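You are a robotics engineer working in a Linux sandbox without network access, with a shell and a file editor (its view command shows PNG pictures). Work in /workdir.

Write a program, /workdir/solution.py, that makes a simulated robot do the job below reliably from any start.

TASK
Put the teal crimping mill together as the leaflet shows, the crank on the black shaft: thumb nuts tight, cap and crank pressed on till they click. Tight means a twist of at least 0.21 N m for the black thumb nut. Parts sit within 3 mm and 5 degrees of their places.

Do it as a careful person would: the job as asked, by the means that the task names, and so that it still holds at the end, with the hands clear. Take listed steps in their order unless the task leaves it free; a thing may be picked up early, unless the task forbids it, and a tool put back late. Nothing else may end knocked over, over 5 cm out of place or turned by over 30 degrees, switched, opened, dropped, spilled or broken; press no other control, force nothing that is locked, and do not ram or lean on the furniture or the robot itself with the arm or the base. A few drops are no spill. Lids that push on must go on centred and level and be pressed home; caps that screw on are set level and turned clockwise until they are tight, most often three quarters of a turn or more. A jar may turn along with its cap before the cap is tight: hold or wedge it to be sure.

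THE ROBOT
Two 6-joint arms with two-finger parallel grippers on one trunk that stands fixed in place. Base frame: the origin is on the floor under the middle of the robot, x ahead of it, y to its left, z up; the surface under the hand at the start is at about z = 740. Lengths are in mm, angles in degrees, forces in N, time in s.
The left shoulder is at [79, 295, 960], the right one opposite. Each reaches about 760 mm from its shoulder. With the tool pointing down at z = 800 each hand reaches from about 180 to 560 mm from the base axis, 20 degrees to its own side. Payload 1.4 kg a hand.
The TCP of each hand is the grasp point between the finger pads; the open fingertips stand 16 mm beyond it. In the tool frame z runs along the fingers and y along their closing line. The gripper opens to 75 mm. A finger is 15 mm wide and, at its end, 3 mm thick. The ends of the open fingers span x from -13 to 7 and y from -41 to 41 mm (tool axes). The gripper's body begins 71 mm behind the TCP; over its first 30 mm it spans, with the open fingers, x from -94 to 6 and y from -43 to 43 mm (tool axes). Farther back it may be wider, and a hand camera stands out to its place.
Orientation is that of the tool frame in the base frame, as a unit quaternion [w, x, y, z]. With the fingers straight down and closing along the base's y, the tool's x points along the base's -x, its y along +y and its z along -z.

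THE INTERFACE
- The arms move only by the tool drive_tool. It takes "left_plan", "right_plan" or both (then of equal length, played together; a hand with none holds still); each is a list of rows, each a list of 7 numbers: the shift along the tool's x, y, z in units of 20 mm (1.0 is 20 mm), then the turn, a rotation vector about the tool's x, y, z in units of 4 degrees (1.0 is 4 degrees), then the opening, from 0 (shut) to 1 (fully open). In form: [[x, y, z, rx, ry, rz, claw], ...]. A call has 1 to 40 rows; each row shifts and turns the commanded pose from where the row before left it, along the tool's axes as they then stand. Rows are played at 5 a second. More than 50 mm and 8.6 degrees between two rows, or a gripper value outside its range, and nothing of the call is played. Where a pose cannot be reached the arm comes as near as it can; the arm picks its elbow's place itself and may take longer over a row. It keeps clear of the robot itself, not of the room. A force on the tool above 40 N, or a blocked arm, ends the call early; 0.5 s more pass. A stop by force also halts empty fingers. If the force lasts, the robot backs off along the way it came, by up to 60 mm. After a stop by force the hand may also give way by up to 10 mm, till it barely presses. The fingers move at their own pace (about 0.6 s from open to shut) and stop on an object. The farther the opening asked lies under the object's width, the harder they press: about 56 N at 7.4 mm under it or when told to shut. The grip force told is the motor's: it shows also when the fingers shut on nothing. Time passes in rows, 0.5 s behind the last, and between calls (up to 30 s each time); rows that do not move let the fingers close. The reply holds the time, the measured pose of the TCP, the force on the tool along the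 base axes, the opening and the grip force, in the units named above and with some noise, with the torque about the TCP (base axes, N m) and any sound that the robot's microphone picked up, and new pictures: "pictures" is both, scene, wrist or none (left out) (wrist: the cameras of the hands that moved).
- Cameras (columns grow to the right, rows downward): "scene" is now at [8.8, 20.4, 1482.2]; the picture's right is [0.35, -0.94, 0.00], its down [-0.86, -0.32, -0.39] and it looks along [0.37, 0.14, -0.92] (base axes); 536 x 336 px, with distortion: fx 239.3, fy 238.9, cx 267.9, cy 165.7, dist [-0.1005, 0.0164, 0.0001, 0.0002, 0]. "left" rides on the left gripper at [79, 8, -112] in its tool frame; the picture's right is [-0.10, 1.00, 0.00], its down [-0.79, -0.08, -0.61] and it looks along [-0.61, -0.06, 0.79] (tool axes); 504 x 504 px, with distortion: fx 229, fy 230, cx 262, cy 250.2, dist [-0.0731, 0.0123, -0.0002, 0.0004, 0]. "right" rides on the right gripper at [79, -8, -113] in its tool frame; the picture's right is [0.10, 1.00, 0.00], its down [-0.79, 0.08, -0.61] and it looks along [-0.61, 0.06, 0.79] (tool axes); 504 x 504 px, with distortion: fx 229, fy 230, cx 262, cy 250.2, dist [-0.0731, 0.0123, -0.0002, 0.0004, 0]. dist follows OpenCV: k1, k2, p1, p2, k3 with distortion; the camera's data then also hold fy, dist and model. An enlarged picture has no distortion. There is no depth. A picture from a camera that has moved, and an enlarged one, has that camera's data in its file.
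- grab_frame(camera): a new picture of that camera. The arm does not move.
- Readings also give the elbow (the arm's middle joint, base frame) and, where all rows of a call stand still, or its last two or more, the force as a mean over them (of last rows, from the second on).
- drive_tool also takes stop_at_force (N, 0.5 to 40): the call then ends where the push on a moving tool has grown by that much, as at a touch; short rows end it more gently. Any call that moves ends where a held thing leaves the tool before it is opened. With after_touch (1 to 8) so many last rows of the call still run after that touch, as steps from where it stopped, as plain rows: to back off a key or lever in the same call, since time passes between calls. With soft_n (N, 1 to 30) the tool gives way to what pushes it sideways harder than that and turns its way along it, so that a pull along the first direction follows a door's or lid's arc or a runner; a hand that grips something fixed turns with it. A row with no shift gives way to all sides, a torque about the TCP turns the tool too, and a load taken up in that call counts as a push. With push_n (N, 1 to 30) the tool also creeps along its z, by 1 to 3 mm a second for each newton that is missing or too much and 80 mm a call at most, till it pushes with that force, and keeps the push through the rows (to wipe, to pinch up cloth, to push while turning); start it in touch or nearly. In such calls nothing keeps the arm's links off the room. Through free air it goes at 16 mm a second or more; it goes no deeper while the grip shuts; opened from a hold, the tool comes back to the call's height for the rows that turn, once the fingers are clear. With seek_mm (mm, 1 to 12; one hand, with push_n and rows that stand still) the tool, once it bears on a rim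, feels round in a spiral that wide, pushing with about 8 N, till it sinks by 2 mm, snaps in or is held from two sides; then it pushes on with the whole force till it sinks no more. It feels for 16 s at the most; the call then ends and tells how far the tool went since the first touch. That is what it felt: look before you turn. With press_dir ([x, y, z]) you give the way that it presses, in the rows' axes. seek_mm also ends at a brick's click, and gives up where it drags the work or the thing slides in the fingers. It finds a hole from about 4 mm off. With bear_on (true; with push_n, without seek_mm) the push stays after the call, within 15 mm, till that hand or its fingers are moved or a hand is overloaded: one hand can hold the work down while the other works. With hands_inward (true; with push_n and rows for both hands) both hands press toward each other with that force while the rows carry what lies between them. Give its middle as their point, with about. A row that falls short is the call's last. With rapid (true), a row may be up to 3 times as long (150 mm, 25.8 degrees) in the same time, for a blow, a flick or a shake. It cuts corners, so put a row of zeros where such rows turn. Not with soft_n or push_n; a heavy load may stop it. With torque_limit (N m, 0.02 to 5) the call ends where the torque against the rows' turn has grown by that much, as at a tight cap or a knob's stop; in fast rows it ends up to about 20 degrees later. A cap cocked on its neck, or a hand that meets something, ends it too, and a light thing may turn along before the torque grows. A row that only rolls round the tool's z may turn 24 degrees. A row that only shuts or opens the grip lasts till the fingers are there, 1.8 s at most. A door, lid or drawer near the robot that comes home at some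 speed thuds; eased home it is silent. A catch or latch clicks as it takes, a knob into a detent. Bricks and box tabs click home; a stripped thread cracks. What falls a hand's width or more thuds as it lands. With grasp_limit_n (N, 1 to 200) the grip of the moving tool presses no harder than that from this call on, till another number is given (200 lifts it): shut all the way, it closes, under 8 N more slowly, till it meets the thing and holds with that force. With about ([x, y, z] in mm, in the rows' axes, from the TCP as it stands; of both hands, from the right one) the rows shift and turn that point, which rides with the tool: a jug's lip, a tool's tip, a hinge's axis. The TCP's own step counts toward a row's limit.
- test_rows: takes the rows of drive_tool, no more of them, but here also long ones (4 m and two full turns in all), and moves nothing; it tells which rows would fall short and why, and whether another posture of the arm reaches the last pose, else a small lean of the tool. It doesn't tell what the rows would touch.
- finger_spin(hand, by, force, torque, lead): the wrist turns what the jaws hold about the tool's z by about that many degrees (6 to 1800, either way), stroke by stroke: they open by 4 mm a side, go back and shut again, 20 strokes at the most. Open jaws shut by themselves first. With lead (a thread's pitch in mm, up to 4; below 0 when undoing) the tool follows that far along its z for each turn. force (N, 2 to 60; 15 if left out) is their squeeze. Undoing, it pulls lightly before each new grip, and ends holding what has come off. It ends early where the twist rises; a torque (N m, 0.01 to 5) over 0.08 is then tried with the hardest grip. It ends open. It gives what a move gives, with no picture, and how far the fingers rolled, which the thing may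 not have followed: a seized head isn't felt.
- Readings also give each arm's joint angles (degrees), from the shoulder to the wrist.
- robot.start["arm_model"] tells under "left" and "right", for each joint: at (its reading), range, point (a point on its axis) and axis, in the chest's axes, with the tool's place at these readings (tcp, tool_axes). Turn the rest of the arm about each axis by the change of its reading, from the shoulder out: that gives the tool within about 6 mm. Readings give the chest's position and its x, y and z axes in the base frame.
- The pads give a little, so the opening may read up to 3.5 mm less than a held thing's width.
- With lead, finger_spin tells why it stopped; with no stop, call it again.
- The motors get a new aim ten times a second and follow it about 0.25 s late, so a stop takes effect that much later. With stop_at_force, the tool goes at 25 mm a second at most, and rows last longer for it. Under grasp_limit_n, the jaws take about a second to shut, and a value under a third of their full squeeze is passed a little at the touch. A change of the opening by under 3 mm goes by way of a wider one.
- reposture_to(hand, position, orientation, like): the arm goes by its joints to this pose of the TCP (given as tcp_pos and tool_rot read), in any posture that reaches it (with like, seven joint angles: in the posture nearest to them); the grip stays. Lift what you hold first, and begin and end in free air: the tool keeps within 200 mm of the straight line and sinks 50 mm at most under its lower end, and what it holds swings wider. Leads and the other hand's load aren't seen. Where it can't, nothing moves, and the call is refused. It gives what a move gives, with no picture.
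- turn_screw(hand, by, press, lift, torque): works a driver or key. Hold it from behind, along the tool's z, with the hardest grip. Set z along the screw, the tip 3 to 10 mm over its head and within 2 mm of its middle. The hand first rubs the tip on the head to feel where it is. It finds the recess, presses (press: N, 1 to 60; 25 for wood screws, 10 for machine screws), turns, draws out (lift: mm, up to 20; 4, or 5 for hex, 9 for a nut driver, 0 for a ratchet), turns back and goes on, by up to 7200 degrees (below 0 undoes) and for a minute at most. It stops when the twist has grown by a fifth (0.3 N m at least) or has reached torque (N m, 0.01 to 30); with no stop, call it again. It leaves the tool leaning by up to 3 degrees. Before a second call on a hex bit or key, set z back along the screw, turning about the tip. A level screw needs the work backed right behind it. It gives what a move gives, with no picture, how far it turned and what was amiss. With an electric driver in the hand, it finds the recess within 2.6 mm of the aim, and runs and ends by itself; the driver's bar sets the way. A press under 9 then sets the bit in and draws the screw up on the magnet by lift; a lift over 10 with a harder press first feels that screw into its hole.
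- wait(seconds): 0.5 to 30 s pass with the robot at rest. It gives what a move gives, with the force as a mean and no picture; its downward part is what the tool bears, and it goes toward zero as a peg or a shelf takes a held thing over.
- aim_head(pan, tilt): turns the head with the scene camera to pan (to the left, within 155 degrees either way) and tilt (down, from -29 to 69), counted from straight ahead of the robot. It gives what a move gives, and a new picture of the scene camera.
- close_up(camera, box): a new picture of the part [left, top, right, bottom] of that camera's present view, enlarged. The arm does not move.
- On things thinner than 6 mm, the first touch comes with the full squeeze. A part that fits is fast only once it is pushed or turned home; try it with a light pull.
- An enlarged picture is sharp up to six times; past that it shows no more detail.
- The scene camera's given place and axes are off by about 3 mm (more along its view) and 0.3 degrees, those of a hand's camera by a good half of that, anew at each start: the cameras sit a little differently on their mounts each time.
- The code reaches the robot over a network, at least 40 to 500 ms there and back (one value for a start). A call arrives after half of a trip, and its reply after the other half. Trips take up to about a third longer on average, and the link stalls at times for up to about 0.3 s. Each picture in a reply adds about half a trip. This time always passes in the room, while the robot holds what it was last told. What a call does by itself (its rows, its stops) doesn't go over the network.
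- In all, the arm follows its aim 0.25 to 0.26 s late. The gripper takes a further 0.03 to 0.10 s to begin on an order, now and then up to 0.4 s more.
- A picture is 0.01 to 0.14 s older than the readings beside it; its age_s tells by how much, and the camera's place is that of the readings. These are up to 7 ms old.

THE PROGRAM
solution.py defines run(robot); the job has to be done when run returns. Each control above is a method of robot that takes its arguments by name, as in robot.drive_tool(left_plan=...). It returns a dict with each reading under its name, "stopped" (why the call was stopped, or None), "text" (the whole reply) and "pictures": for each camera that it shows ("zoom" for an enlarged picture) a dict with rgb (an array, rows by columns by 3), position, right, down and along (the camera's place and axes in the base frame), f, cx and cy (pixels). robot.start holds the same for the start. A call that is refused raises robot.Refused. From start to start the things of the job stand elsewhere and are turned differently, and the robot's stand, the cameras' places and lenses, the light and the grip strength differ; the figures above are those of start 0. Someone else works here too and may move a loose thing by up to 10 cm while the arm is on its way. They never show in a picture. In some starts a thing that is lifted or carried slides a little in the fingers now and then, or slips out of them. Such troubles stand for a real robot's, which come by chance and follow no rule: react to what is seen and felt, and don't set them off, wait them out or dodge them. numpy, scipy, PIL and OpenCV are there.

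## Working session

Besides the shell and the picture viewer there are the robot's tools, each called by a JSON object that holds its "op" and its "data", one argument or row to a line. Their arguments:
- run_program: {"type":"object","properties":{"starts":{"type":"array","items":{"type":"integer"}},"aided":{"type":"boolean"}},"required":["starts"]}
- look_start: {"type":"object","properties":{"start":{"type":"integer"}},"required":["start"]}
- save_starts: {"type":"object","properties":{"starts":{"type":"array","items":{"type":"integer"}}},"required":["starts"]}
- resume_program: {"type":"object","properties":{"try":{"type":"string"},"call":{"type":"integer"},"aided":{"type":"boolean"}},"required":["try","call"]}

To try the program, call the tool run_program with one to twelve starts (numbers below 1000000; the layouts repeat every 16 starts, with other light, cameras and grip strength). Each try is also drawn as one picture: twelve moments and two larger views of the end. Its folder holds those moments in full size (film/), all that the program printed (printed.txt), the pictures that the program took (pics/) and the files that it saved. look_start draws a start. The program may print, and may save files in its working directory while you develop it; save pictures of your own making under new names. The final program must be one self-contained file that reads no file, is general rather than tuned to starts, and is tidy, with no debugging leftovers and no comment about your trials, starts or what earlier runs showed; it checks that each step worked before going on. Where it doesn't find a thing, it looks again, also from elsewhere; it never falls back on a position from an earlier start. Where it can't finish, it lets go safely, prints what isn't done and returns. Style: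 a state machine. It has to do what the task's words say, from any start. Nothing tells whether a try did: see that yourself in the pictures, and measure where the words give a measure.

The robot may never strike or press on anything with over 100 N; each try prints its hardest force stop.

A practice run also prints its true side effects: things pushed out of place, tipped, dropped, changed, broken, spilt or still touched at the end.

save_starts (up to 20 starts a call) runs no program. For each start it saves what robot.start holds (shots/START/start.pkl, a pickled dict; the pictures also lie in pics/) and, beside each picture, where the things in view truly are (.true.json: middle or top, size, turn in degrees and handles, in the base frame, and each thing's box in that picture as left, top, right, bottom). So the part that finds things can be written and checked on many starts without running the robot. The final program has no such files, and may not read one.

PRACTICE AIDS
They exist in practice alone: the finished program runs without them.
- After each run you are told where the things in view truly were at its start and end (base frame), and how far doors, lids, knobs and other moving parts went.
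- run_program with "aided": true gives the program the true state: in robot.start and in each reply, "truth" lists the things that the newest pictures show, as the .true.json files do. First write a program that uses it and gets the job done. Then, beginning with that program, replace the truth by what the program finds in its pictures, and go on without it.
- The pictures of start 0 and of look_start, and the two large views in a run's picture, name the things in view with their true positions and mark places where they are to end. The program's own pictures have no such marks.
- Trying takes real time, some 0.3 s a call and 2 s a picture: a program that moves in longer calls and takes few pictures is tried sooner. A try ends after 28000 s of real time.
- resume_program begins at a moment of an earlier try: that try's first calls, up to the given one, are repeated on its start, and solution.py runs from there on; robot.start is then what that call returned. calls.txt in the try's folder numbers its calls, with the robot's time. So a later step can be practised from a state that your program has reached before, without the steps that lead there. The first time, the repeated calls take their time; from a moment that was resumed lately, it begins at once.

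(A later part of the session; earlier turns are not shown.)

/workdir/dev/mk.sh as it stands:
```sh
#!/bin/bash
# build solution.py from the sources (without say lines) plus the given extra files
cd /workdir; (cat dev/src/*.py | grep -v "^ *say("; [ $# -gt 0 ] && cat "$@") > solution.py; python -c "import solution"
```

{"op": "run_program", "data": {
  "starts": [112,113,114,115,121,122,123,124,125,126,127,117],
  "aided": true
}}

```text
start 112: the program ran to its end; ended at 1351 s after 666 calls; force stops 0; side effects: none; picture: runs/040_start112/film.png
truly, at the start (base frame, mm): brass bush middle [267.0, 141.0, 749.0], turned -162.0 degrees; silver shafted roller middle [496.0, 193.0, 754.0], turned -16.0 degrees; nylon gear middle [205.0, -10.0, 748.0], turned -87.0 degrees; brass bush middle [459.0, 68.0, 749.0], turned -110.0 degrees; black shafted roller middle [397.0, 342.0, 808.0], turned -91.0 degrees; nylon gear middle [499.0, 6.0, 748.0], turned -119.0 degrees; bridge bar middle [323.0, -151.0, 762.0], turned -118.0 degrees; black thumb nut middle [324.0, 348.0, 748.0], turned -80.0 degrees; black thumb nut middle [297.0, 82.0, 748.0], turned -90.0 degrees; red shaft cap middle [326.0, 158.0, 746.0], turned -87.0 degrees; red crank middle [255.0, -190.0, 756.0], turned 128.0 degrees; parts board middle [299.0, -139.0, 752.0], turned -118.0 degrees; roller block middle [397.0, 307.0, 753.0], turned -91.0 degrees; pink crepe daisy middle [363.0, 460.0, 781.0], turned -90.0 degrees; white crepe daisy middle [438.0, 460.0, 781.0], turned -90.0 degrees; large petal middle [254.0, -410.0, 767.0], turned 0.0 degrees
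truly, at the end (base frame, mm): brass bush middle [378.0, 24.0, 757.0], turned -175.0 degrees; silver shafted roller middle [379.0, 55.0, 804.0], turned 70.0 degrees; nylon gear middle [378.0, 25.0, 843.0], turned 179.0 degrees; black shafted roller middle [378.0, 24.0, 808.0], turned -23.0 degrees; nylon gear middle [378.0, 55.0, 843.0], turned -28.0 degrees; bridge bar middle [379.0, 40.0, 831.0], turned -90.0 degrees; black thumb nut middle [378.0, -24.0, 843.0], turned 160.0 degrees; black thumb nut middle [378.0, 104.0, 843.0], turned 11.0 degrees; red shaft cap middle [379.0, 55.0, 858.0], turned -97.0 degrees; red crank middle [379.0, 3.0, 877.0], turned -90.0 degrees; large petal middle [254.0, -550.0, 767.0], turned 0.0 degrees; large petal middle [254.0, -480.0, 767.0], turned 0.0 degrees; name plate middle [248.0, 515.0, 769.0], turned -90.0 degrees; large petal middle [254.0, -620.0, 767.0], turned 0.0 degrees; petal drying bar middle [223.0, -515.0, 750.0], turned -90.0 degrees; large petal middle [254.0, -410.0, 767.0], turned 0.0 degrees
The mill is put together.

start 113: the program ran to its end; ended at 1404 s after 714 calls; force stops 0; side effects: none; picture: runs/040_start113/film.png
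truly, at the start (base frame, mm): brass bush middle [375.0, 348.0, 749.0], turned 104.0 degrees; silver shafted roller middle [279.0, 211.0, 754.0], turned 151.0 degrees; nylon gear middle [312.0, -57.0, 748.0], turned 68.0 degrees; brass bush middle [593.0, 41.0, 749.0], turned 128.0 degrees; black shafted roller middle [523.0, 290.0, 808.0], turned -64.0 degrees; nylon gear middle [421.0, -97.0, 748.0], turned -76.0 degrees; bridge bar middle [546.0, -179.0, 762.0], turned -97.0 degrees; black thumb nut middle [309.0, 82.0, 748.0], turned 67.0 degrees; black thumb nut middle [388.0, 51.0, 748.0], turned 175.0 degrees; red shaft cap middle [401.0, 125.0, 746.0], turned 85.0 degrees; red crank middle [302.0, -197.0, 749.0], turned -1.0 degrees; roller block middle [538.0, 258.0, 753.0], turned -64.0 degrees; parts board middle [520.0, -175.0, 752.0], turned -97.0 degrees; pink crepe daisy middle [463.0, 460.0, 781.0], turned -90.0 degrees; large petal middle [354.0, -410.0, 767.0], turned 0.0 degrees; name plate middle [348.0, 515.0, 769.0], turned -90.0 degrees
truly, at the end (base frame, mm): brass bush middle [478.0, 55.0, 757.0], turned -28.0 degrees; silver shafted roller middle [479.0, 55.0, 804.0], turned 100.0 degrees; nylon gear middle [479.0, 55.0, 843.0], turned 51.0 degrees; brass bush middle [478.0, 26.0, 757.0], turned 103.0 degrees; black shafted roller middle [478.0, 26.0, 808.0], turned 135.0 degrees; nylon gear middle [478.0, 25.0, 843.0], turned 15.0 degrees; bridge bar middle [478.0, 41.0, 831.0], turned -90.0 degrees; black thumb nut middle [478.0, -24.0, 843.0], turned -32.0 degrees; black thumb nut middle [478.0, 104.0, 843.0], turned -44.0 degrees; red shaft cap middle [479.0, 55.0, 858.0], turned 171.0 degrees; red crank middle [477.0, 4.0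, 877.0], turned -92.0 degrees; large petal middle [354.0, -550.0, 767.0], turned 0.0 degrees; large petal middle [354.0, -480.0, 767.0], turned 0.0 degrees; name plate middle [348.0, 515.0, 769.0], turned -90.0 degrees; petal drying bar middle [323.0, -515.0, 750.0], turned -90.0 degrees; large petal middle [354.0, -620.0, 767.0], turned 0.0 degrees
Trouble: the left hand was stopped: stopped in row 12 (left hand): the held thing left the tool; the commanded pose is now the measured one.
The mill is put together.

start 114: the program ran to its end; ended at 1408 s after 709 calls; force stops 0; side effects: none; picture: runs/040_start114/film.png
truly, at the start (base frame, mm): brass bush middle [390.0, 308.0, 749.0], turned 131.0 degrees; silver shafted roller middle [588.0, 321.0, 754.0], turned 72.0 degrees; nylon gear middle [369.0, -193.0, 748.0], turned -36.0 degrees; brass bush middle [321.0, 269.0, 749.0], turned -12.0 degrees; black shafted roller middle [522.0, 219.0, 808.0], turned -94.0 degrees; nylon gear middle [402.0, 157.0, 748.0], turned 87.0 degrees; bridge bar middle [521.0, -262.0, 762.0], turned -84.0 degrees; black thumb nut middle [313.0, 121.0, 748.0], turned -86.0 degrees; black thumb nut middle [549.0, -9.0, 748.0], turned -162.0 degrees; red shaft cap middle [312.0, -79.0, 746.0], turned -140.0 degrees; red crank middle [372.0, -3.0, 749.0], turned -9.0 degrees; roller block middle [519.0, 184.0, 753.0], turned -94.0 degrees; parts board middle [494.0, -264.0, 752.0], turned -84.0 degrees; pink crepe daisy middle [463.0, 410.0, 781.0], turned -90.0 degrees; large petal middle [354.0, -460.0, 767.0], turned 0.0 degrees; name plate middle [348.0, 465.0, 769.0], turned -90.0 degrees
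truly, at the end (base frame, mm): brass bush middle [478.0, 5.0, 757.0], turned -12.0 degrees; silver shafted roller middle [477.0, 5.0, 804.0], turned 103.0 degrees; nylon gear middle [477.0, 5.0, 843.0], turned 78.0 degrees; brass bush middle [478.0, -25.0, 757.0], turned -79.0 degrees; black shafted roller middle [477.0, -25.0, 808.0], turned -48.0 degrees; nylon gear middle [477.0, -25.0, 843.0], turned 43.0 degrees; bridge bar middle [477.0, -10.0, 831.0], turned 90.0 degrees; black thumb nut middle [478.0, 54.0, 843.0], turned -43.0 degrees; black thumb nut middle [478.0, -74.0, 843.0], turned 78.0 degrees; red shaft cap middle [477.0, 5.0, 858.0], turned -67.0 degrees; red crank middle [478.0, -47.0, 877.0], turned -90.0 degrees; large petal middle [354.0, -530.0, 767.0], turned 0.0 degrees; large petal middle [354.0, -600.0, 767.0], turned 0.0 degrees; large petal middle [354.0, -460.0, 767.0], turned 0.0 degrees; petal drying bar middle [323.0, -565.0, 750.0], turned -90.0 degrees; name plate middle [348.0, 465.0, 769.0], turned -90.0 degrees
Trouble: the gear is not where it seemed to be.
The mill is put together.

start 115: the program ran to its end; ended at 1688 s after 738 calls; force stops 0; side effects: none; picture: runs/040_start115/film.png
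truly, at the start (base frame, mm): brass bush middle [403.0, 181.0, 749.0], turned -147.0 degrees; silver shafted roller middle [531.0, -86.0, 754.0], turned 0.0 degrees; nylon gear middle [578.0, -200.0, 748.0], turned -48.0 degrees; brass bush middle [427.0, 271.0, 749.0], turned -178.0 degrees; black shafted roller middle [493.0, 187.0, 808.0], turned -53.0 degrees; nylon gear middle [340.0, -198.0, 748.0], turned 30.0 degrees; bridge bar middle [496.0, -297.0, 762.0], turned -79.0 degrees; black thumb nut middle [589.0, 19.0, 748.0], turned -47.0 degrees; black thumb nut middle [318.0, -76.0, 748.0], turned -108.0 degrees; red shaft cap middle [274.0, -55.0, 746.0], turned 35.0 degrees; red crank middle [290.0, -362.0, 749.0], turned -173.0 degrees; parts board middle [469.0, -303.0, 752.0], turned -79.0 degrees; large petal middle [304.0, -510.0, 767.0], turned 0.0 degrees; roller block middle [514.0, 159.0, 753.0], turned -53.0 degrees; large petal middle [434.0, -510.0, 767.0], turned 0.0 degrees; pink crepe daisy middle [413.0, 360.0, 781.0], turned -90.0 degrees
truly, at the end (base frame, mm): brass bush middle [428.0, -75.0, 757.0], turned -175.0 degrees; silver shafted roller middle [428.0, -45.0, 804.0], turned 69.0 degrees; nylon gear middle [427.0, -75.0, 843.0], turned -89.0 degrees; brass bush middle [428.0, -45.0, 757.0], turned 33.0 degrees; black shafted roller middle [427.0, -75.0, 808.0], turned 111.0 degrees; nylon gear middle [428.0, -45.0, 843.0], turned -57.0 degrees; bridge bar middle [428.0, -60.0, 831.0], turned 90.0 degrees; black thumb nut middle [428.0, -124.0, 843.0], turned -58.0 degrees; black thumb nut middle [428.0, 4.0, 843.0], turned -84.0 degrees; red shaft cap middle [428.0, -45.0, 858.0], turned 122.0 degrees; red crank middle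 [427.0, -96.0, 877.0], turned -90.0 degrees; large petal middle [304.0, -510.0, 767.0], turned 0.0 degrees; large petal middle [304.0, -580.0, 767.0], turned 0.0 degrees; large petal middle [304.0, -650.0, 767.0], turned 0.0 degrees; petal drying bar middle [273.0, -615.0, 750.0], turned -90.0 degrees; dry foam block middle [303.0, 635.0, 766.0], turned -88.0 degrees
Trouble: the crank is not where it seemed to be.
The mill is put together.

start 121: the program ran to its end; ended at 1595 s after 706 calls; force stops 0; side effects: none; picture: runs/040_start121/film.png
truly, at the start (base frame, mm): brass bush middle [387.0, 283.0, 749.0], turned -75.0 degrees; silver shafted roller middle [479.0, 9.0, 754.0], turned -158.0 degrees; nylon gear middle [231.0, -308.0, 748.0], turned -12.0 degrees; brass bush middle [231.0, 231.0, 749.0], turned 62.0 degrees; black shafted roller middle [381.0, 178.0, 808.0], turned -96.0 degrees; nylon gear middle [247.0, -153.0, 748.0], turned 47.0 degrees; bridge bar middle [443.0, -308.0, 762.0], turned -87.0 degrees; black thumb nut middle [538.0, 129.0, 748.0], turned -159.0 degrees; black thumb nut middle [228.0, 131.0, 748.0], turned 85.0 degrees; red shaft cap middle [484.0, -155.0, 746.0], turned -122.0 degrees; red crank middle [459.0, -73.0, 749.0], turned 10.0 degrees; roller block middle [377.0, 144.0, 753.0], turned -96.0 degrees; pink crepe daisy middle [363.0, 360.0, 781.0], turned -90.0 degrees; parts board middle [416.0, -309.0, 752.0], turned -87.0 degrees; white crepe daisy middle [438.0, 360.0, 781.0], turned -90.0 degrees; name plate middle [248.0, 415.0, 769.0], turned -90.0 degrees
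truly, at the end (base frame, mm): silver shafted roller middle [378.0, -45.0, 804.0], turned 121.0 degrees; nylon gear middle [378.0, -76.0, 843.0], turned 105.0 degrees; black shafted roller middle [378.0, -76.0, 808.0], turned -103.0 degrees; nylon gear middle [378.0, -45.0, 843.0], turned 145.0 degrees; bridge bar middle [378.0, -61.0, 831.0], turned 90.0 degrees; black thumb nut middle [378.0, -124.0, 843.0], turned 126.0 degrees; black thumb nut middle [378.0, 4.0, 843.0], turned 168.0 degrees; red shaft cap middle [378.0, -45.0, 858.0], turned -169.0 degrees; red crank middle [378.0, -97.0, 877.0], turned -90.0 degrees; large petal middle [254.0, -510.0, 767.0], turned 0.0 degrees; large petal middle [254.0, -580.0, 767.0], turned 0.0 degrees; large petal middle [254.0, -650.0, 767.0], turned 0.0 degrees; dry foam block middle [253.0, 635.0, 766.0], turned -88.0 degrees; name plate middle [248.0, 415.0, 769.0], turned -90.0 degrees; petal drying bar middle [223.0, -615.0, 750.0], turned -90.0 degrees; large petal middle [384.0, -510.0, 767.0], turned 0.0 degrees
Trouble: the thumb nut is not where it seemed to be.
The mill is put together.

start 122: the program ran to its end; ended at 1286 s after 664 calls; force stops 0; side effects: none; picture: runs/040_start122/film.png
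truly, at the start (base frame, mm): brass bush middle [590.0, 104.0, 749.0], turned -170.0 degrees; silver shafted roller middle [379.0, 258.0, 754.0], turned 12.0 degrees; nylon gear middle [448.0, -191.0, 748.0], turned 101.0 degrees; brass bush middle [331.0, 3.0, 749.0], turned -96.0 degrees; black shafted roller middle [519.0, 291.0, 808.0], turned -90.0 degrees; nylon gear middle [410.0, -301.0, 748.0], turned -26.0 degrees; bridge bar middle [565.0, -243.0, 762.0], turned -92.0 degrees; black thumb nut middle [355.0, 47.0, 748.0], turned 19.0 degrees; black thumb nut middle [586.0, -107.0, 748.0], turned -180.0 degrees; red shaft cap middle [283.0, 85.0, 746.0], turned 14.0 degrees; red crank middle [382.0, -60.0, 749.0], turned -105.0 degrees; roller block middle [519.0, 256.0, 753.0], turned -90.0 degrees; parts board middle [538.0, -242.0, 752.0], turned -92.0 degrees; pink crepe daisy middle [463.0, 410.0, 781.0], turned -90.0 degrees; large petal middle [354.0, -460.0, 767.0], turned 0.0 degrees; name plate middle [348.0, 465.0, 769.0], turned -90.0 degrees
truly, at the end (base frame, mm): silver shafted roller middle [478.0, 5.0, 804.0], turned 99.0 degrees; nylon gear middle [478.0, -25.0, 843.0], turned 173.0 degrees; black shafted roller middle [478.0, -25.0, 808.0], turned -33.0 degrees; nylon gear middle [478.0, 5.0, 843.0], turned -21.0 degrees; bridge bar middle [478.0, -10.0, 831.0], turned -90.0 degrees; black thumb nut middle [478.0, 54.0, 843.0], turned 10.0 degrees; black thumb nut middle [478.0, -74.0, 843.0], turned 124.0 degrees; red shaft cap middle [478.0, 5.0, 858.0], turned 18.0 degrees; red crank middle [478.0, -47.0, 877.0], turned -90.0 degrees; large petal middle [354.0, -530.0, 767.0], turned 0.0 degrees; large petal middle [354.0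, -600.0, 767.0], turned 0.0 degrees; large petal middle [354.0, -460.0, 767.0], turned 0.0 degrees; name plate middle [348.0, 465.0, 769.0], turned -90.0 degrees; petal drying bar middle [323.0, -565.0, 750.0], turned -90.0 degrees; slotted block middle [348.0, 465.0, 749.0], turned -90.0 degrees; large petal middle [354.0, -670.0, 767.0], turned 0.0 degrees
The mill is put together.

start 123: the program ran to its end; ended at 1510 s after 741 calls; force stops 0; side effects: none; picture: runs/040_start123/film.png
truly, at the start (base frame, mm): brass bush middle [586.0, 352.0, 749.0], turned -72.0 degrees; silver shafted roller middle [362.0, -49.0, 754.0], turned -1.0 degrees; nylon gear middle [307.0, 136.0, 748.0], turned 79.0 degrees; brass bush middle [318.0, 85.0, 749.0], turned 36.0 degrees; black shafted roller middle [406.0, 277.0, 808.0], turned -60.0 degrees; nylon gear middle [274.0, -107.0, 748.0], turned 160.0 degrees; bridge bar middle [431.0, -222.0, 762.0], turned -87.0 degrees; black thumb nut middle [551.0, 293.0, 748.0], turned 1.0 degrees; black thumb nut middle [307.0, -55.0, 748.0], turned -164.0 degrees; red shaft cap middle [554.0, 33.0, 746.0], turned 19.0 degrees; red crank middle [532.0, -36.0, 749.0], turned -128.0 degrees; name plate middle [298.0, 515.0, 769.0], turned -90.0 degrees; slotted block middle [298.0, 515.0, 749.0], turned -90.0 degrees; pink crepe daisy middle [413.0, 460.0, 781.0], turned -90.0 degrees; stem block middle [448.0, 500.0, 757.0], turned -90.0 degrees; white crepe daisy middle [488.0, 460.0, 781.0], turned -90.0 degrees
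truly, at the end (base frame, mm): silver shafted roller middle [428.0, 55.0, 804.0], turned 63.0 degrees; nylon gear middle [427.0, 55.0, 843.0], turned 40.0 degrees; black shafted roller middle [428.0, 25.0, 808.0], turned -141.0 degrees; nylon gear middle [428.0, 25.0, 843.0], turned -50.0 degrees; bridge bar middle [428.0, 41.0, 831.0], turned 90.0 degrees; black thumb nut middle [428.0, -24.0, 843.0], turned 118.0 degrees; black thumb nut middle [428.0, 104.0, 843.0], turned -27.0 degrees; red shaft cap middle [428.0, 55.0, 858.0], turned 84.0 degrees; red crank middle [429.0, 4.0, 877.0], turned -90.0 degrees; large petal middle [304.0, -550.0, 767.0], turned 0.0 degrees; name plate middle [298.0, 515.0, 769.0], turned -90.0 degrees; large petal middle [304.0, -480.0, 767.0], turned 0.0 degrees; large petal middle [304.0, -620.0, 767.0], turned 0.0 degrees; petal drying bar middle [273.0, -515.0, 750.0], turned -90.0 degrees; slotted block middle [298.0, 515.0, 749.0], turned -90.0 degrees; large petal middle [304.0, -410.0, 767.0], turned 0.0 degrees
Trouble: the silver shafted roller is not where it seemed to be.
The mill is put together.

start 124: the program ran to its end; ended at 1515 s after 687 calls; force stops 0; side effects: none; picture: runs/040_start124/film.png
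truly, at the start (base frame, mm): brass bush middle [271.0, 88.0, 749.0], turned -55.0 degrees; silver shafted roller middle [499.0, 65.0, 754.0], turned -142.0 degrees; nylon gear middle [220.0, 60.0, 748.0], turned 150.0 degrees; brass bush middle [206.0, 284.0, 749.0], turned 112.0 degrees; black shafted roller middle [467.0, 279.0, 808.0], turned -84.0 degrees; nylon gear middle [217.0, -39.0, 748.0], turned 88.0 degrees; bridge bar middle [422.0, -164.0, 762.0], turned -82.0 degrees; black thumb nut middle [323.0, 314.0, 748.0], turned 166.0 degrees; black thumb nut middle [285.0, -86.0, 748.0], turned 12.0 degrees; red shaft cap middle [343.0, 170.0, 746.0], turned -171.0 degrees; red crank middle [277.0, -190.0, 749.0], turned -119.0 degrees; pink crepe daisy middle [363.0, 460.0, 781.0], turned -90.0 degrees; name plate middle [248.0, 515.0, 769.0], turned -90.0 degrees; slotted block middle [248.0, 515.0, 749.0], turned -90.0 degrees; white crepe daisy middle [438.0, 460.0, 781.0], turned -90.0 degrees; white crepe daisy middle [438.0, 540.0, 781.0], turned -90.0 degrees
truly, at the end (base frame, mm): silver shafted roller middle [378.0, 55.0, 804.0], turned 120.0 degrees; nylon gear middle [378.0, 55.0, 843.0], turned 87.0 degrees; brass bush middle [378.0, 24.0, 757.0], turned -178.0 degrees; black shafted roller middle [378.0, 24.0, 808.0], turned -23.0 degrees; nylon gear middle [378.0, 25.0, 843.0], turned -57.0 degrees; bridge bar middle [379.0, 40.0, 831.0], turned -90.0 degrees; black thumb nut middle [378.0, -24.0, 843.0], turned 145.0 degrees; black thumb nut middle [378.0, 104.0, 843.0], turned 97.0 degrees; red shaft cap middle [378.0, 55.0, 858.0], turned 95.0 degrees; red crank middle [378.0, 3.0, 877.0], turned -91.0 degrees; large petal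 middle [254.0, -550.0, 767.0], turned 0.0 degrees; large petal middle [254.0, -480.0, 767.0], turned 0.0 degrees; name plate middle [248.0, 515.0, 769.0], turned -90.0 degrees; large petal middle [254.0, -620.0, 767.0], turned 0.0 degrees; petal drying bar middle [223.0, -515.0, 750.0], turned -90.0 degrees; large petal middle [254.0, -410.0, 767.0], turned 0.0 degrees
The mill is put together.

start 125: the program ran to its end; ended at 1443 s after 704 calls; force stops 0; side effects: none; picture: runs/040_start125/film.png
truly, at the start (base frame, mm): brass bush middle [357.0, -69.0, 749.0], turned -144.0 degrees; silver shafted roller middle [555.0, -37.0, 757.0], turned -96.0 degrees; nylon gear middle [464.0, 54.0, 748.0], turned -158.0 degrees; brass bush middle [384.0, -24.0, 749.0], turned -135.0 degrees; black shafted roller middle [560.0, 147.0, 808.0], turned -107.0 degrees; nylon gear middle [366.0, -232.0, 748.0], turned -67.0 degrees; bridge bar middle [479.0, -349.0, 762.0], turned -81.0 degrees; black thumb nut middle [357.0, -122.0, 748.0], turned 8.0 degrees; black thumb nut middle [575.0, -202.0, 748.0], turned -33.0 degrees; red shaft cap middle [569.0, -88.0, 746.0], turned 159.0 degrees; red crank middle [386.0, -382.0, 753.0], turned -98.0 degrees; name plate middle [348.0, 365.0, 769.0], turned -90.0 degrees; slotted block middle [348.0, 365.0, 749.0], turned -90.0 degrees; pink crepe daisy middle [463.0, 310.0, 781.0], turned -90.0 degrees; parts board middle [452.0, -353.0, 752.0], turned -81.0 degrees; dry foam block middle [353.0, 585.0, 766.0], turned -88.0 degrees
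truly, at the end (base frame, mm): brass bush middle [478.0, -95.0, 757.0], turned 120.0 degrees; silver shafted roller middle [478.0, -95.0, 804.0], turned 108.0 degrees; nylon gear middle [478.0, -125.0, 843.0], turned -109.0 degrees; brass bush middle [478.0, -125.0, 757.0], turned -158.0 degrees; black shafted roller middle [478.0, -125.0, 808.0], turned 18.0 degrees; nylon gear middle [478.0, -95.0, 843.0], turned -74.0 degrees; bridge bar middle [478.0, -109.0, 831.0], turned 90.0 degrees; black thumb nut middle [478.0, -46.0, 843.0], turned -172.0 degrees; black thumb nut middle [478.0, -174.0, 843.0], turned -87.0 degrees; red shaft cap middle [478.0, -95.0, 858.0], turned 90.0 degrees; red crank middle [478.0, -146.0, 877.0], turned -90.0 degrees; large petal middle [354.0, -560.0, 767.0], turned 0.0 degrees; dry foam block middle [353.0, 585.0, 766.0], turned -88.0 degrees; large petal middle [354.0, -630.0, 767.0], turned 0.0 degrees; petal drying bar middle [323.0, -665.0, 750.0], turned -90.0 degrees; large petal middle [354.0, -700.0, 767.0], turned 0.0 degrees
The mill is put together.

start 126: the program ran to its end; ended at 1466 s after 751 calls; force stops 0; side effects: none; picture: runs/040_start126/film.png
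truly, at the start (base frame, mm): brass bush middle [390.0, 258.0, 749.0], turned 87.0 degrees; silver shafted roller middle [253.0, 135.0, 754.0], turned -98.0 degrees; nylon gear middle [434.0, 41.0, 748.0], turned 114.0 degrees; brass bush middle [281.0, 57.0, 749.0], turned -150.0 degrees; black shafted roller middle [440.0, 184.0, 808.0], turned -108.0 degrees; nylon gear middle [316.0, -188.0, 748.0], turned 133.0 degrees; bridge bar middle [470.0, -309.0, 762.0], turned -87.0 degrees; black thumb nut middle [594.0, 221.0, 748.0], turned -163.0 degrees; black thumb nut middle [266.0, -284.0, 748.0], turned 29.0 degrees; red shaft cap middle [284.0, -85.0, 746.0], turned 76.0 degrees; red crank middle [497.0, -12.0, 749.0], turned 81.0 degrees; roller block middle [429.0, 150.0, 753.0], turned -108.0 degrees; parts board middle [443.0, -310.0, 752.0], turned -87.0 degrees; pink crepe daisy middle [363.0, 360.0, 781.0], turned -90.0 degrees; white crepe daisy middle [438.0, 360.0, 781.0], turned -90.0 degrees; name plate middle [248.0, 415.0, 769.0], turned -90.0 degrees
truly, at the end (base frame, mm): silver shafted roller middle [378.0, -45.0, 804.0], turned 120.0 degrees; nylon gear middle [378.0, -75.0, 843.0], turned 131.0 degrees; black shafted roller middle [378.0, -75.0, 808.0], turned -152.0 degrees; nylon gear middle [379.0, -45.0, 843.0], turned 16.0 degrees; bridge bar middle [378.0, -60.0, 831.0], turned 90.0 degrees; black thumb nut middle [378.0, -124.0, 843.0], turned 100.0 degrees; black thumb nut middle [378.0, 4.0, 843.0], turned 62.0 degrees; red shaft cap middle [378.0, -45.0, 858.0], turned 92.0 degrees; red crank middle [378.0, -97.0, 877.0], turned -90.0 degrees; large petal middle [254.0, -510.0, 767.0], turned 0.0 degrees; large petal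 middle [254.0, -580.0, 767.0], turned 0.0 degrees; large petal middle [254.0, -650.0, 767.0], turned 0.0 degrees; dry foam block middle [253.0, 635.0, 766.0], turned -88.0 degrees; name plate middle [248.0, 415.0, 769.0], turned -90.0 degrees; petal drying bar middle [223.0, -615.0, 750.0], turned -90.0 degrees; large petal middle [384.0, -510.0, 767.0], turned 0.0 degrees
The mill is put together.

start 127: the program ran to its end; ended at 1343 s after 690 calls; force stops 0; side effects: none; picture: runs/040_start127/film.png
truly, at the start (base frame, mm): brass bush middle [265.0, 316.0, 749.0], turned 118.0 degrees; silver shafted roller middle [549.0, 30.0, 754.0], turned -97.0 degrees; nylon gear middle [255.0, 27.0, 748.0], turned -23.0 degrees; brass bush middle [504.0, -27.0, 749.0], turned -12.0 degrees; black shafted roller middle [488.0, 279.0, 808.0], turned -94.0 degrees; nylon gear middle [513.0, -116.0, 748.0], turned 10.0 degrees; bridge bar middle [443.0, -283.0, 762.0], turned -89.0 degrees; black thumb nut middle [403.0, 171.0, 748.0], turned 65.0 degrees; black thumb nut middle [523.0, 116.0, 748.0], turned -19.0 degrees; red shaft cap middle [543.0, -188.0, 746.0], turned 158.0 degrees; red crank middle [394.0, -295.0, 757.0], turned -76.0 degrees; roller block middle [486.0, 244.0, 753.0], turned -94.0 degrees; pink crepe daisy middle [413.0, 410.0, 781.0], turned -90.0 degrees; parts board middle [416.0, -284.0, 752.0], turned -89.0 degrees; white crepe daisy middle [488.0, 410.0, 781.0], turned -90.0 degrees; name plate middle [298.0, 465.0, 769.0], turned -90.0 degrees
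truly, at the end (base frame, mm): silver shafted roller middle [428.0, 5.0, 804.0], turned 113.0 degrees; nylon gear middle [428.0, 5.0, 843.0], turned 75.0 degrees; black shafted roller middle [428.0, -25.0, 808.0], turned -20.0 degrees; nylon gear middle [428.0, -25.0, 843.0], turned 19.0 degrees; bridge bar middle [428.0, -10.0, 831.0], turned 90.0 degrees; black thumb nut middle [428.0, 54.0, 843.0], turned 33.0 degrees; black thumb nut middle [428.0, -74.0, 843.0], turned -106.0 degrees; red shaft cap middle [428.0, 5.0, 858.0], turned 163.0 degrees; red crank middle [428.0, -47.0, 877.0], turned -90.0 degrees; large petal middle [304.0, -530.0, 767.0], turned 0.0 degrees; large petal middle [304.0, -600.0, 767.0], turned 0.0 degrees; large petal middle [304.0, -460.0, 767.0], turned 0.0 degrees; name plate middle [298.0, 465.0, 769.0], turned -90.0 degrees; petal drying bar middle [273.0, -565.0, 750.0], turned -90.0 degrees; large petal middle [304.0, -670.0, 767.0], turned 0.0 degrees; slotted block middle [298.0, 465.0, 749.0], turned -90.0 degrees
The mill is put together.

start 117: the program ran to its end; ended at 1666 s after 744 calls; force stops 0; side effects: none; picture: runs/040_start117/film.png
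truly, at the start (base frame, mm): brass bush middle [563.0, 157.0, 749.0], turned -81.0 degrees; silver shafted roller middle [361.0, 64.0, 754.0], turned -107.0 degrees; nylon gear middle [615.0, 91.0, 748.0], turned -6.0 degrees; brass bush middle [579.0, 404.0, 749.0], turned -40.0 degrees; black shafted roller middle [487.0, 290.0, 808.0], turned -58.0 degrees; nylon gear middle [387.0, 167.0, 748.0], turned 36.0 degrees; bridge bar middle [492.0, -149.0, 762.0], turned -79.0 degrees; black thumb nut middle [342.0, -2.0, 748.0], turned -5.0 degrees; black thumb nut middle [574.0, -48.0, 748.0], turned 118.0 degrees; red shaft cap middle [378.0, 118.0, 746.0], turned 86.0 degrees; red crank middle [330.0, -70.0, 749.0], turned -124.0 degrees; parts board middle [466.0, -154.0, 752.0], turned -79.0 degrees; roller block middle [506.0, 260.0, 753.0], turned -58.0 degrees; large petal middle [354.0, -360.0, 767.0], turned 0.0 degrees; large petal middle [484.0, -360.0, 767.0], turned 0.0 degrees; large petal middle [354.0, -430.0, 767.0], turned 0.0 degrees
truly, at the end (base frame, mm): brass bush middle [478.0, 76.0, 757.0], turned -108.0 degrees; silver shafted roller middle [478.0, 105.0, 804.0], turned 82.0 degrees; nylon gear middle [478.0, 76.0, 843.0], turned 7.0 degrees; brass bush middle [477.0, 105.0, 757.0], turned -15.0 degrees; black shafted roller middle [478.0, 76.0, 808.0], turned 27.0 degrees; nylon gear middle [477.0, 105.0, 843.0], turned -22.0 degrees; bridge bar middle [478.0, 91.0, 831.0], turned -90.0 degrees; black thumb nut middle [478.0, 154.0, 843.0], turned -53.0 degrees; black thumb nut middle [478.0, 26.0, 843.0], turned 87.0 degrees; red shaft cap middle [478.0, 105.0, 858.0], turned -43.0 degrees; red crank middle [478.0, 54.0, 877.0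], turned -90.0 degrees; large petal middle [354.0, -500.0, 767.0], turned 0.0 degrees; large petal middle [354.0, -570.0, 767.0], turned 0.0 degrees; name plate middle [348.0, 565.0, 769.0], turned -90.0 degrees; large petal middle [354.0, -430.0, 767.0], turned 0.0 degrees; petal drying bar middle [323.0, -465.0, 750.0], turned -90.0 degrees
Trouble: the brass bush is not where it seemed to be.
The mill is put together.
```

```bash
cd /workdir; python dev/ev.py $(ls runs | grep ^040) | cut -c1-400 | grep -B1 -v "^=="  | grep -v "^--"; for d in runs/040_*; do echo -n "${d#*start}: snaps $(grep -ciE 'snap|click' $d/trace.txt) twists "; grep -E "^ +twist" $d/trace.txt | awk '{if($2==2&&NR>1)printf "%s ",l; l=$3} END{printf "%s",l}'; echo " press $(grep -c '^press' $d/trace.txt) screw $(grep -c '^screw' $d/trace.txt) push $(grep -c '  push' $d/trace.txt) heights $(grep '  height' $d/trace.txt | awk '{printf "%s ",$2}')"; done
```

```text
== 040_start113
shaft cap (left): l12 app544 <left: held thing left tool> exa565 [.53/1 .53/1] T0 l12 app571 ins582
== 040_start114
gear (left): r22 app496 <gear is not where it seemed to be> exa507 [.49/1 .51/2] T0 T0 l22 app512 ins529
== 040_start115
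crank (right): exa642 [.03/22 .03/86] <crank is not where it seemed to be> exa652 [.47/89 .48/90] T90 r90 app656 ins668 pre707 swi722
== 040_start117
bush (right): l32 app58 <brass bush is not where it seemed > exa71 [.67/0 .66/3] T0 T0 l38 app75 ins88
== 040_start121
nut (right): l25 app360 <thumb nut is not where it seemed t> exa375 [.61/1 .61/1] T0 l44 app380 ins392 scr413 tig476
== 040_start123
silver (left): r60 app99 <silver shafted roller is not where> exa112 [.44/90 .45/90] T90 l68 app117 ins130
112: snaps 2 twists 0.43 0.45 press 1 screw 2 push 2 heights -0.2 -0.2 -0.2 -2.6 0.0 7.2 0.2 8.0 0.1 0.6 -0.3 0.7 1.5 1.1 -0.5 0.4 -0.0 
113: snaps 2 twists 0.46 0.39 press 1 screw 2 push 3 heights -0.2 -0.3 -0.2 -1.6 0.3 7.6 1.2 7.1 -0.0 0.8 0.4 1.0 1.9 0.6 -0.6 -0.2 -0.3 -0.7 -0.5 -1.5 -1.8 
114: snaps 2 twists 0.45 0.41 press 1 screw 2 push 2 heights 0.0 -0.4 -0.2 -1.7 0.4 7.2 -0.2 7.4 0.4 1.0 1.1 0.2 -0.3 1.6 0.4 0.4 -0.6 
115: snaps 2 twists 0.45 0.4 press 1 screw 2 push 8 heights -0.4 -0.2 -0.2 -1.4 0.4 6.6 1.1 6.7 -0.0 1.2 0.3 0.5 2.0 -0.1 -1.8 -1.0 -1.0 
117: snaps 2 twists 0.4 0.39 press 1 screw 2 push 3 heights -0.1 0.1 -0.3 -1.5 0.4 6.7 0.5 7.5 0.5 0.8 0.4 -0.1 1.4 0.6 -0.6 -1.0 -1.3 
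121: snaps 2 twists 0.44 0.46 press 0 screw 2 push 4 heights -0.3 -0.1 -0.0 -1.5 0.3 7.7 0.0 8.6 0.4 0.7 0.5 0.8 -0.3 0.2 0.4 
122: snaps 2 twists 0.42 0.51 press 1 screw 2 push 2 heights 0.4 -0.2 -0.2 -1.0 0.6 7.8 0.3 7.8 0.3 0.7 0.3 0.5 0.2 1.3 0.3 0.4 0.5 
123: snaps 2 twists 0.44 0.33 press 1 screw 2 push 3 heights -0.5 -0.3 -0.2 -1.8 0.3 6.5 1.0 7.7 0.5 0.9 0.6 0.5 -0.6 1.2 -0.3 -1.2 -1.1 
124: snaps 2 twists 0.42 0.44 press 1 screw 2 push 3 heights -0.0 -0.2 -0.7 -2.5 0.1 7.2 0.4 7.3 1.0 0.8 0.1 0.7 1.0 1.1 -0.3 0.5 -0.2 
125: snaps 2 twists 0.38 0.42 press 1 screw 2 push 3 heights -1.2 -0.3 -0.4 -0.2 0.4 7.2 0.2 7.3 0.1 0.5 0.8 0.6 1.6 0.7 -0.9 0.3 0.2 
126: snaps 2 twists 0.46 0.41 press 1 screw 2 push 6 heights -0.4 -0.1 -0.3 -1.4 0.5 7.3 0.0 7.8 -0.0 1.0 0.6 -0.1 1.6 0.2 -1.0 -1.5 -1.3 
127: snaps 2 twists 0.39 0.45 press 1 screw 2 push 1 heights -0.0 -0.1 -0.2 -1.7 0.5 7.6 0.5 7.5 0.3 0.8 0.8 0.6 1.3 -0.2 -1.4 0.2 0.3 
```

View /workdir/runs/040_start125/film.png

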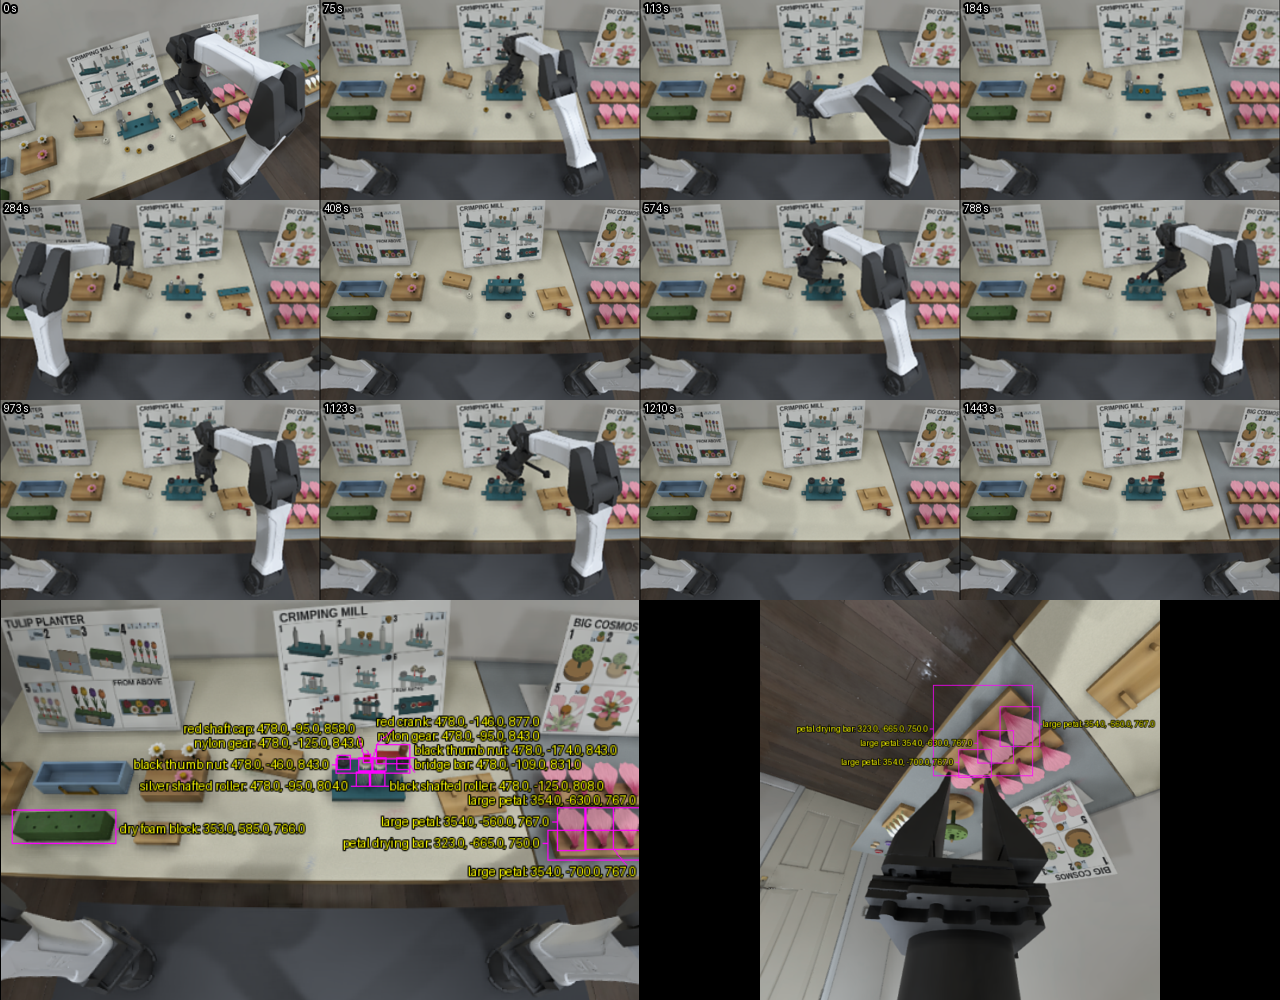

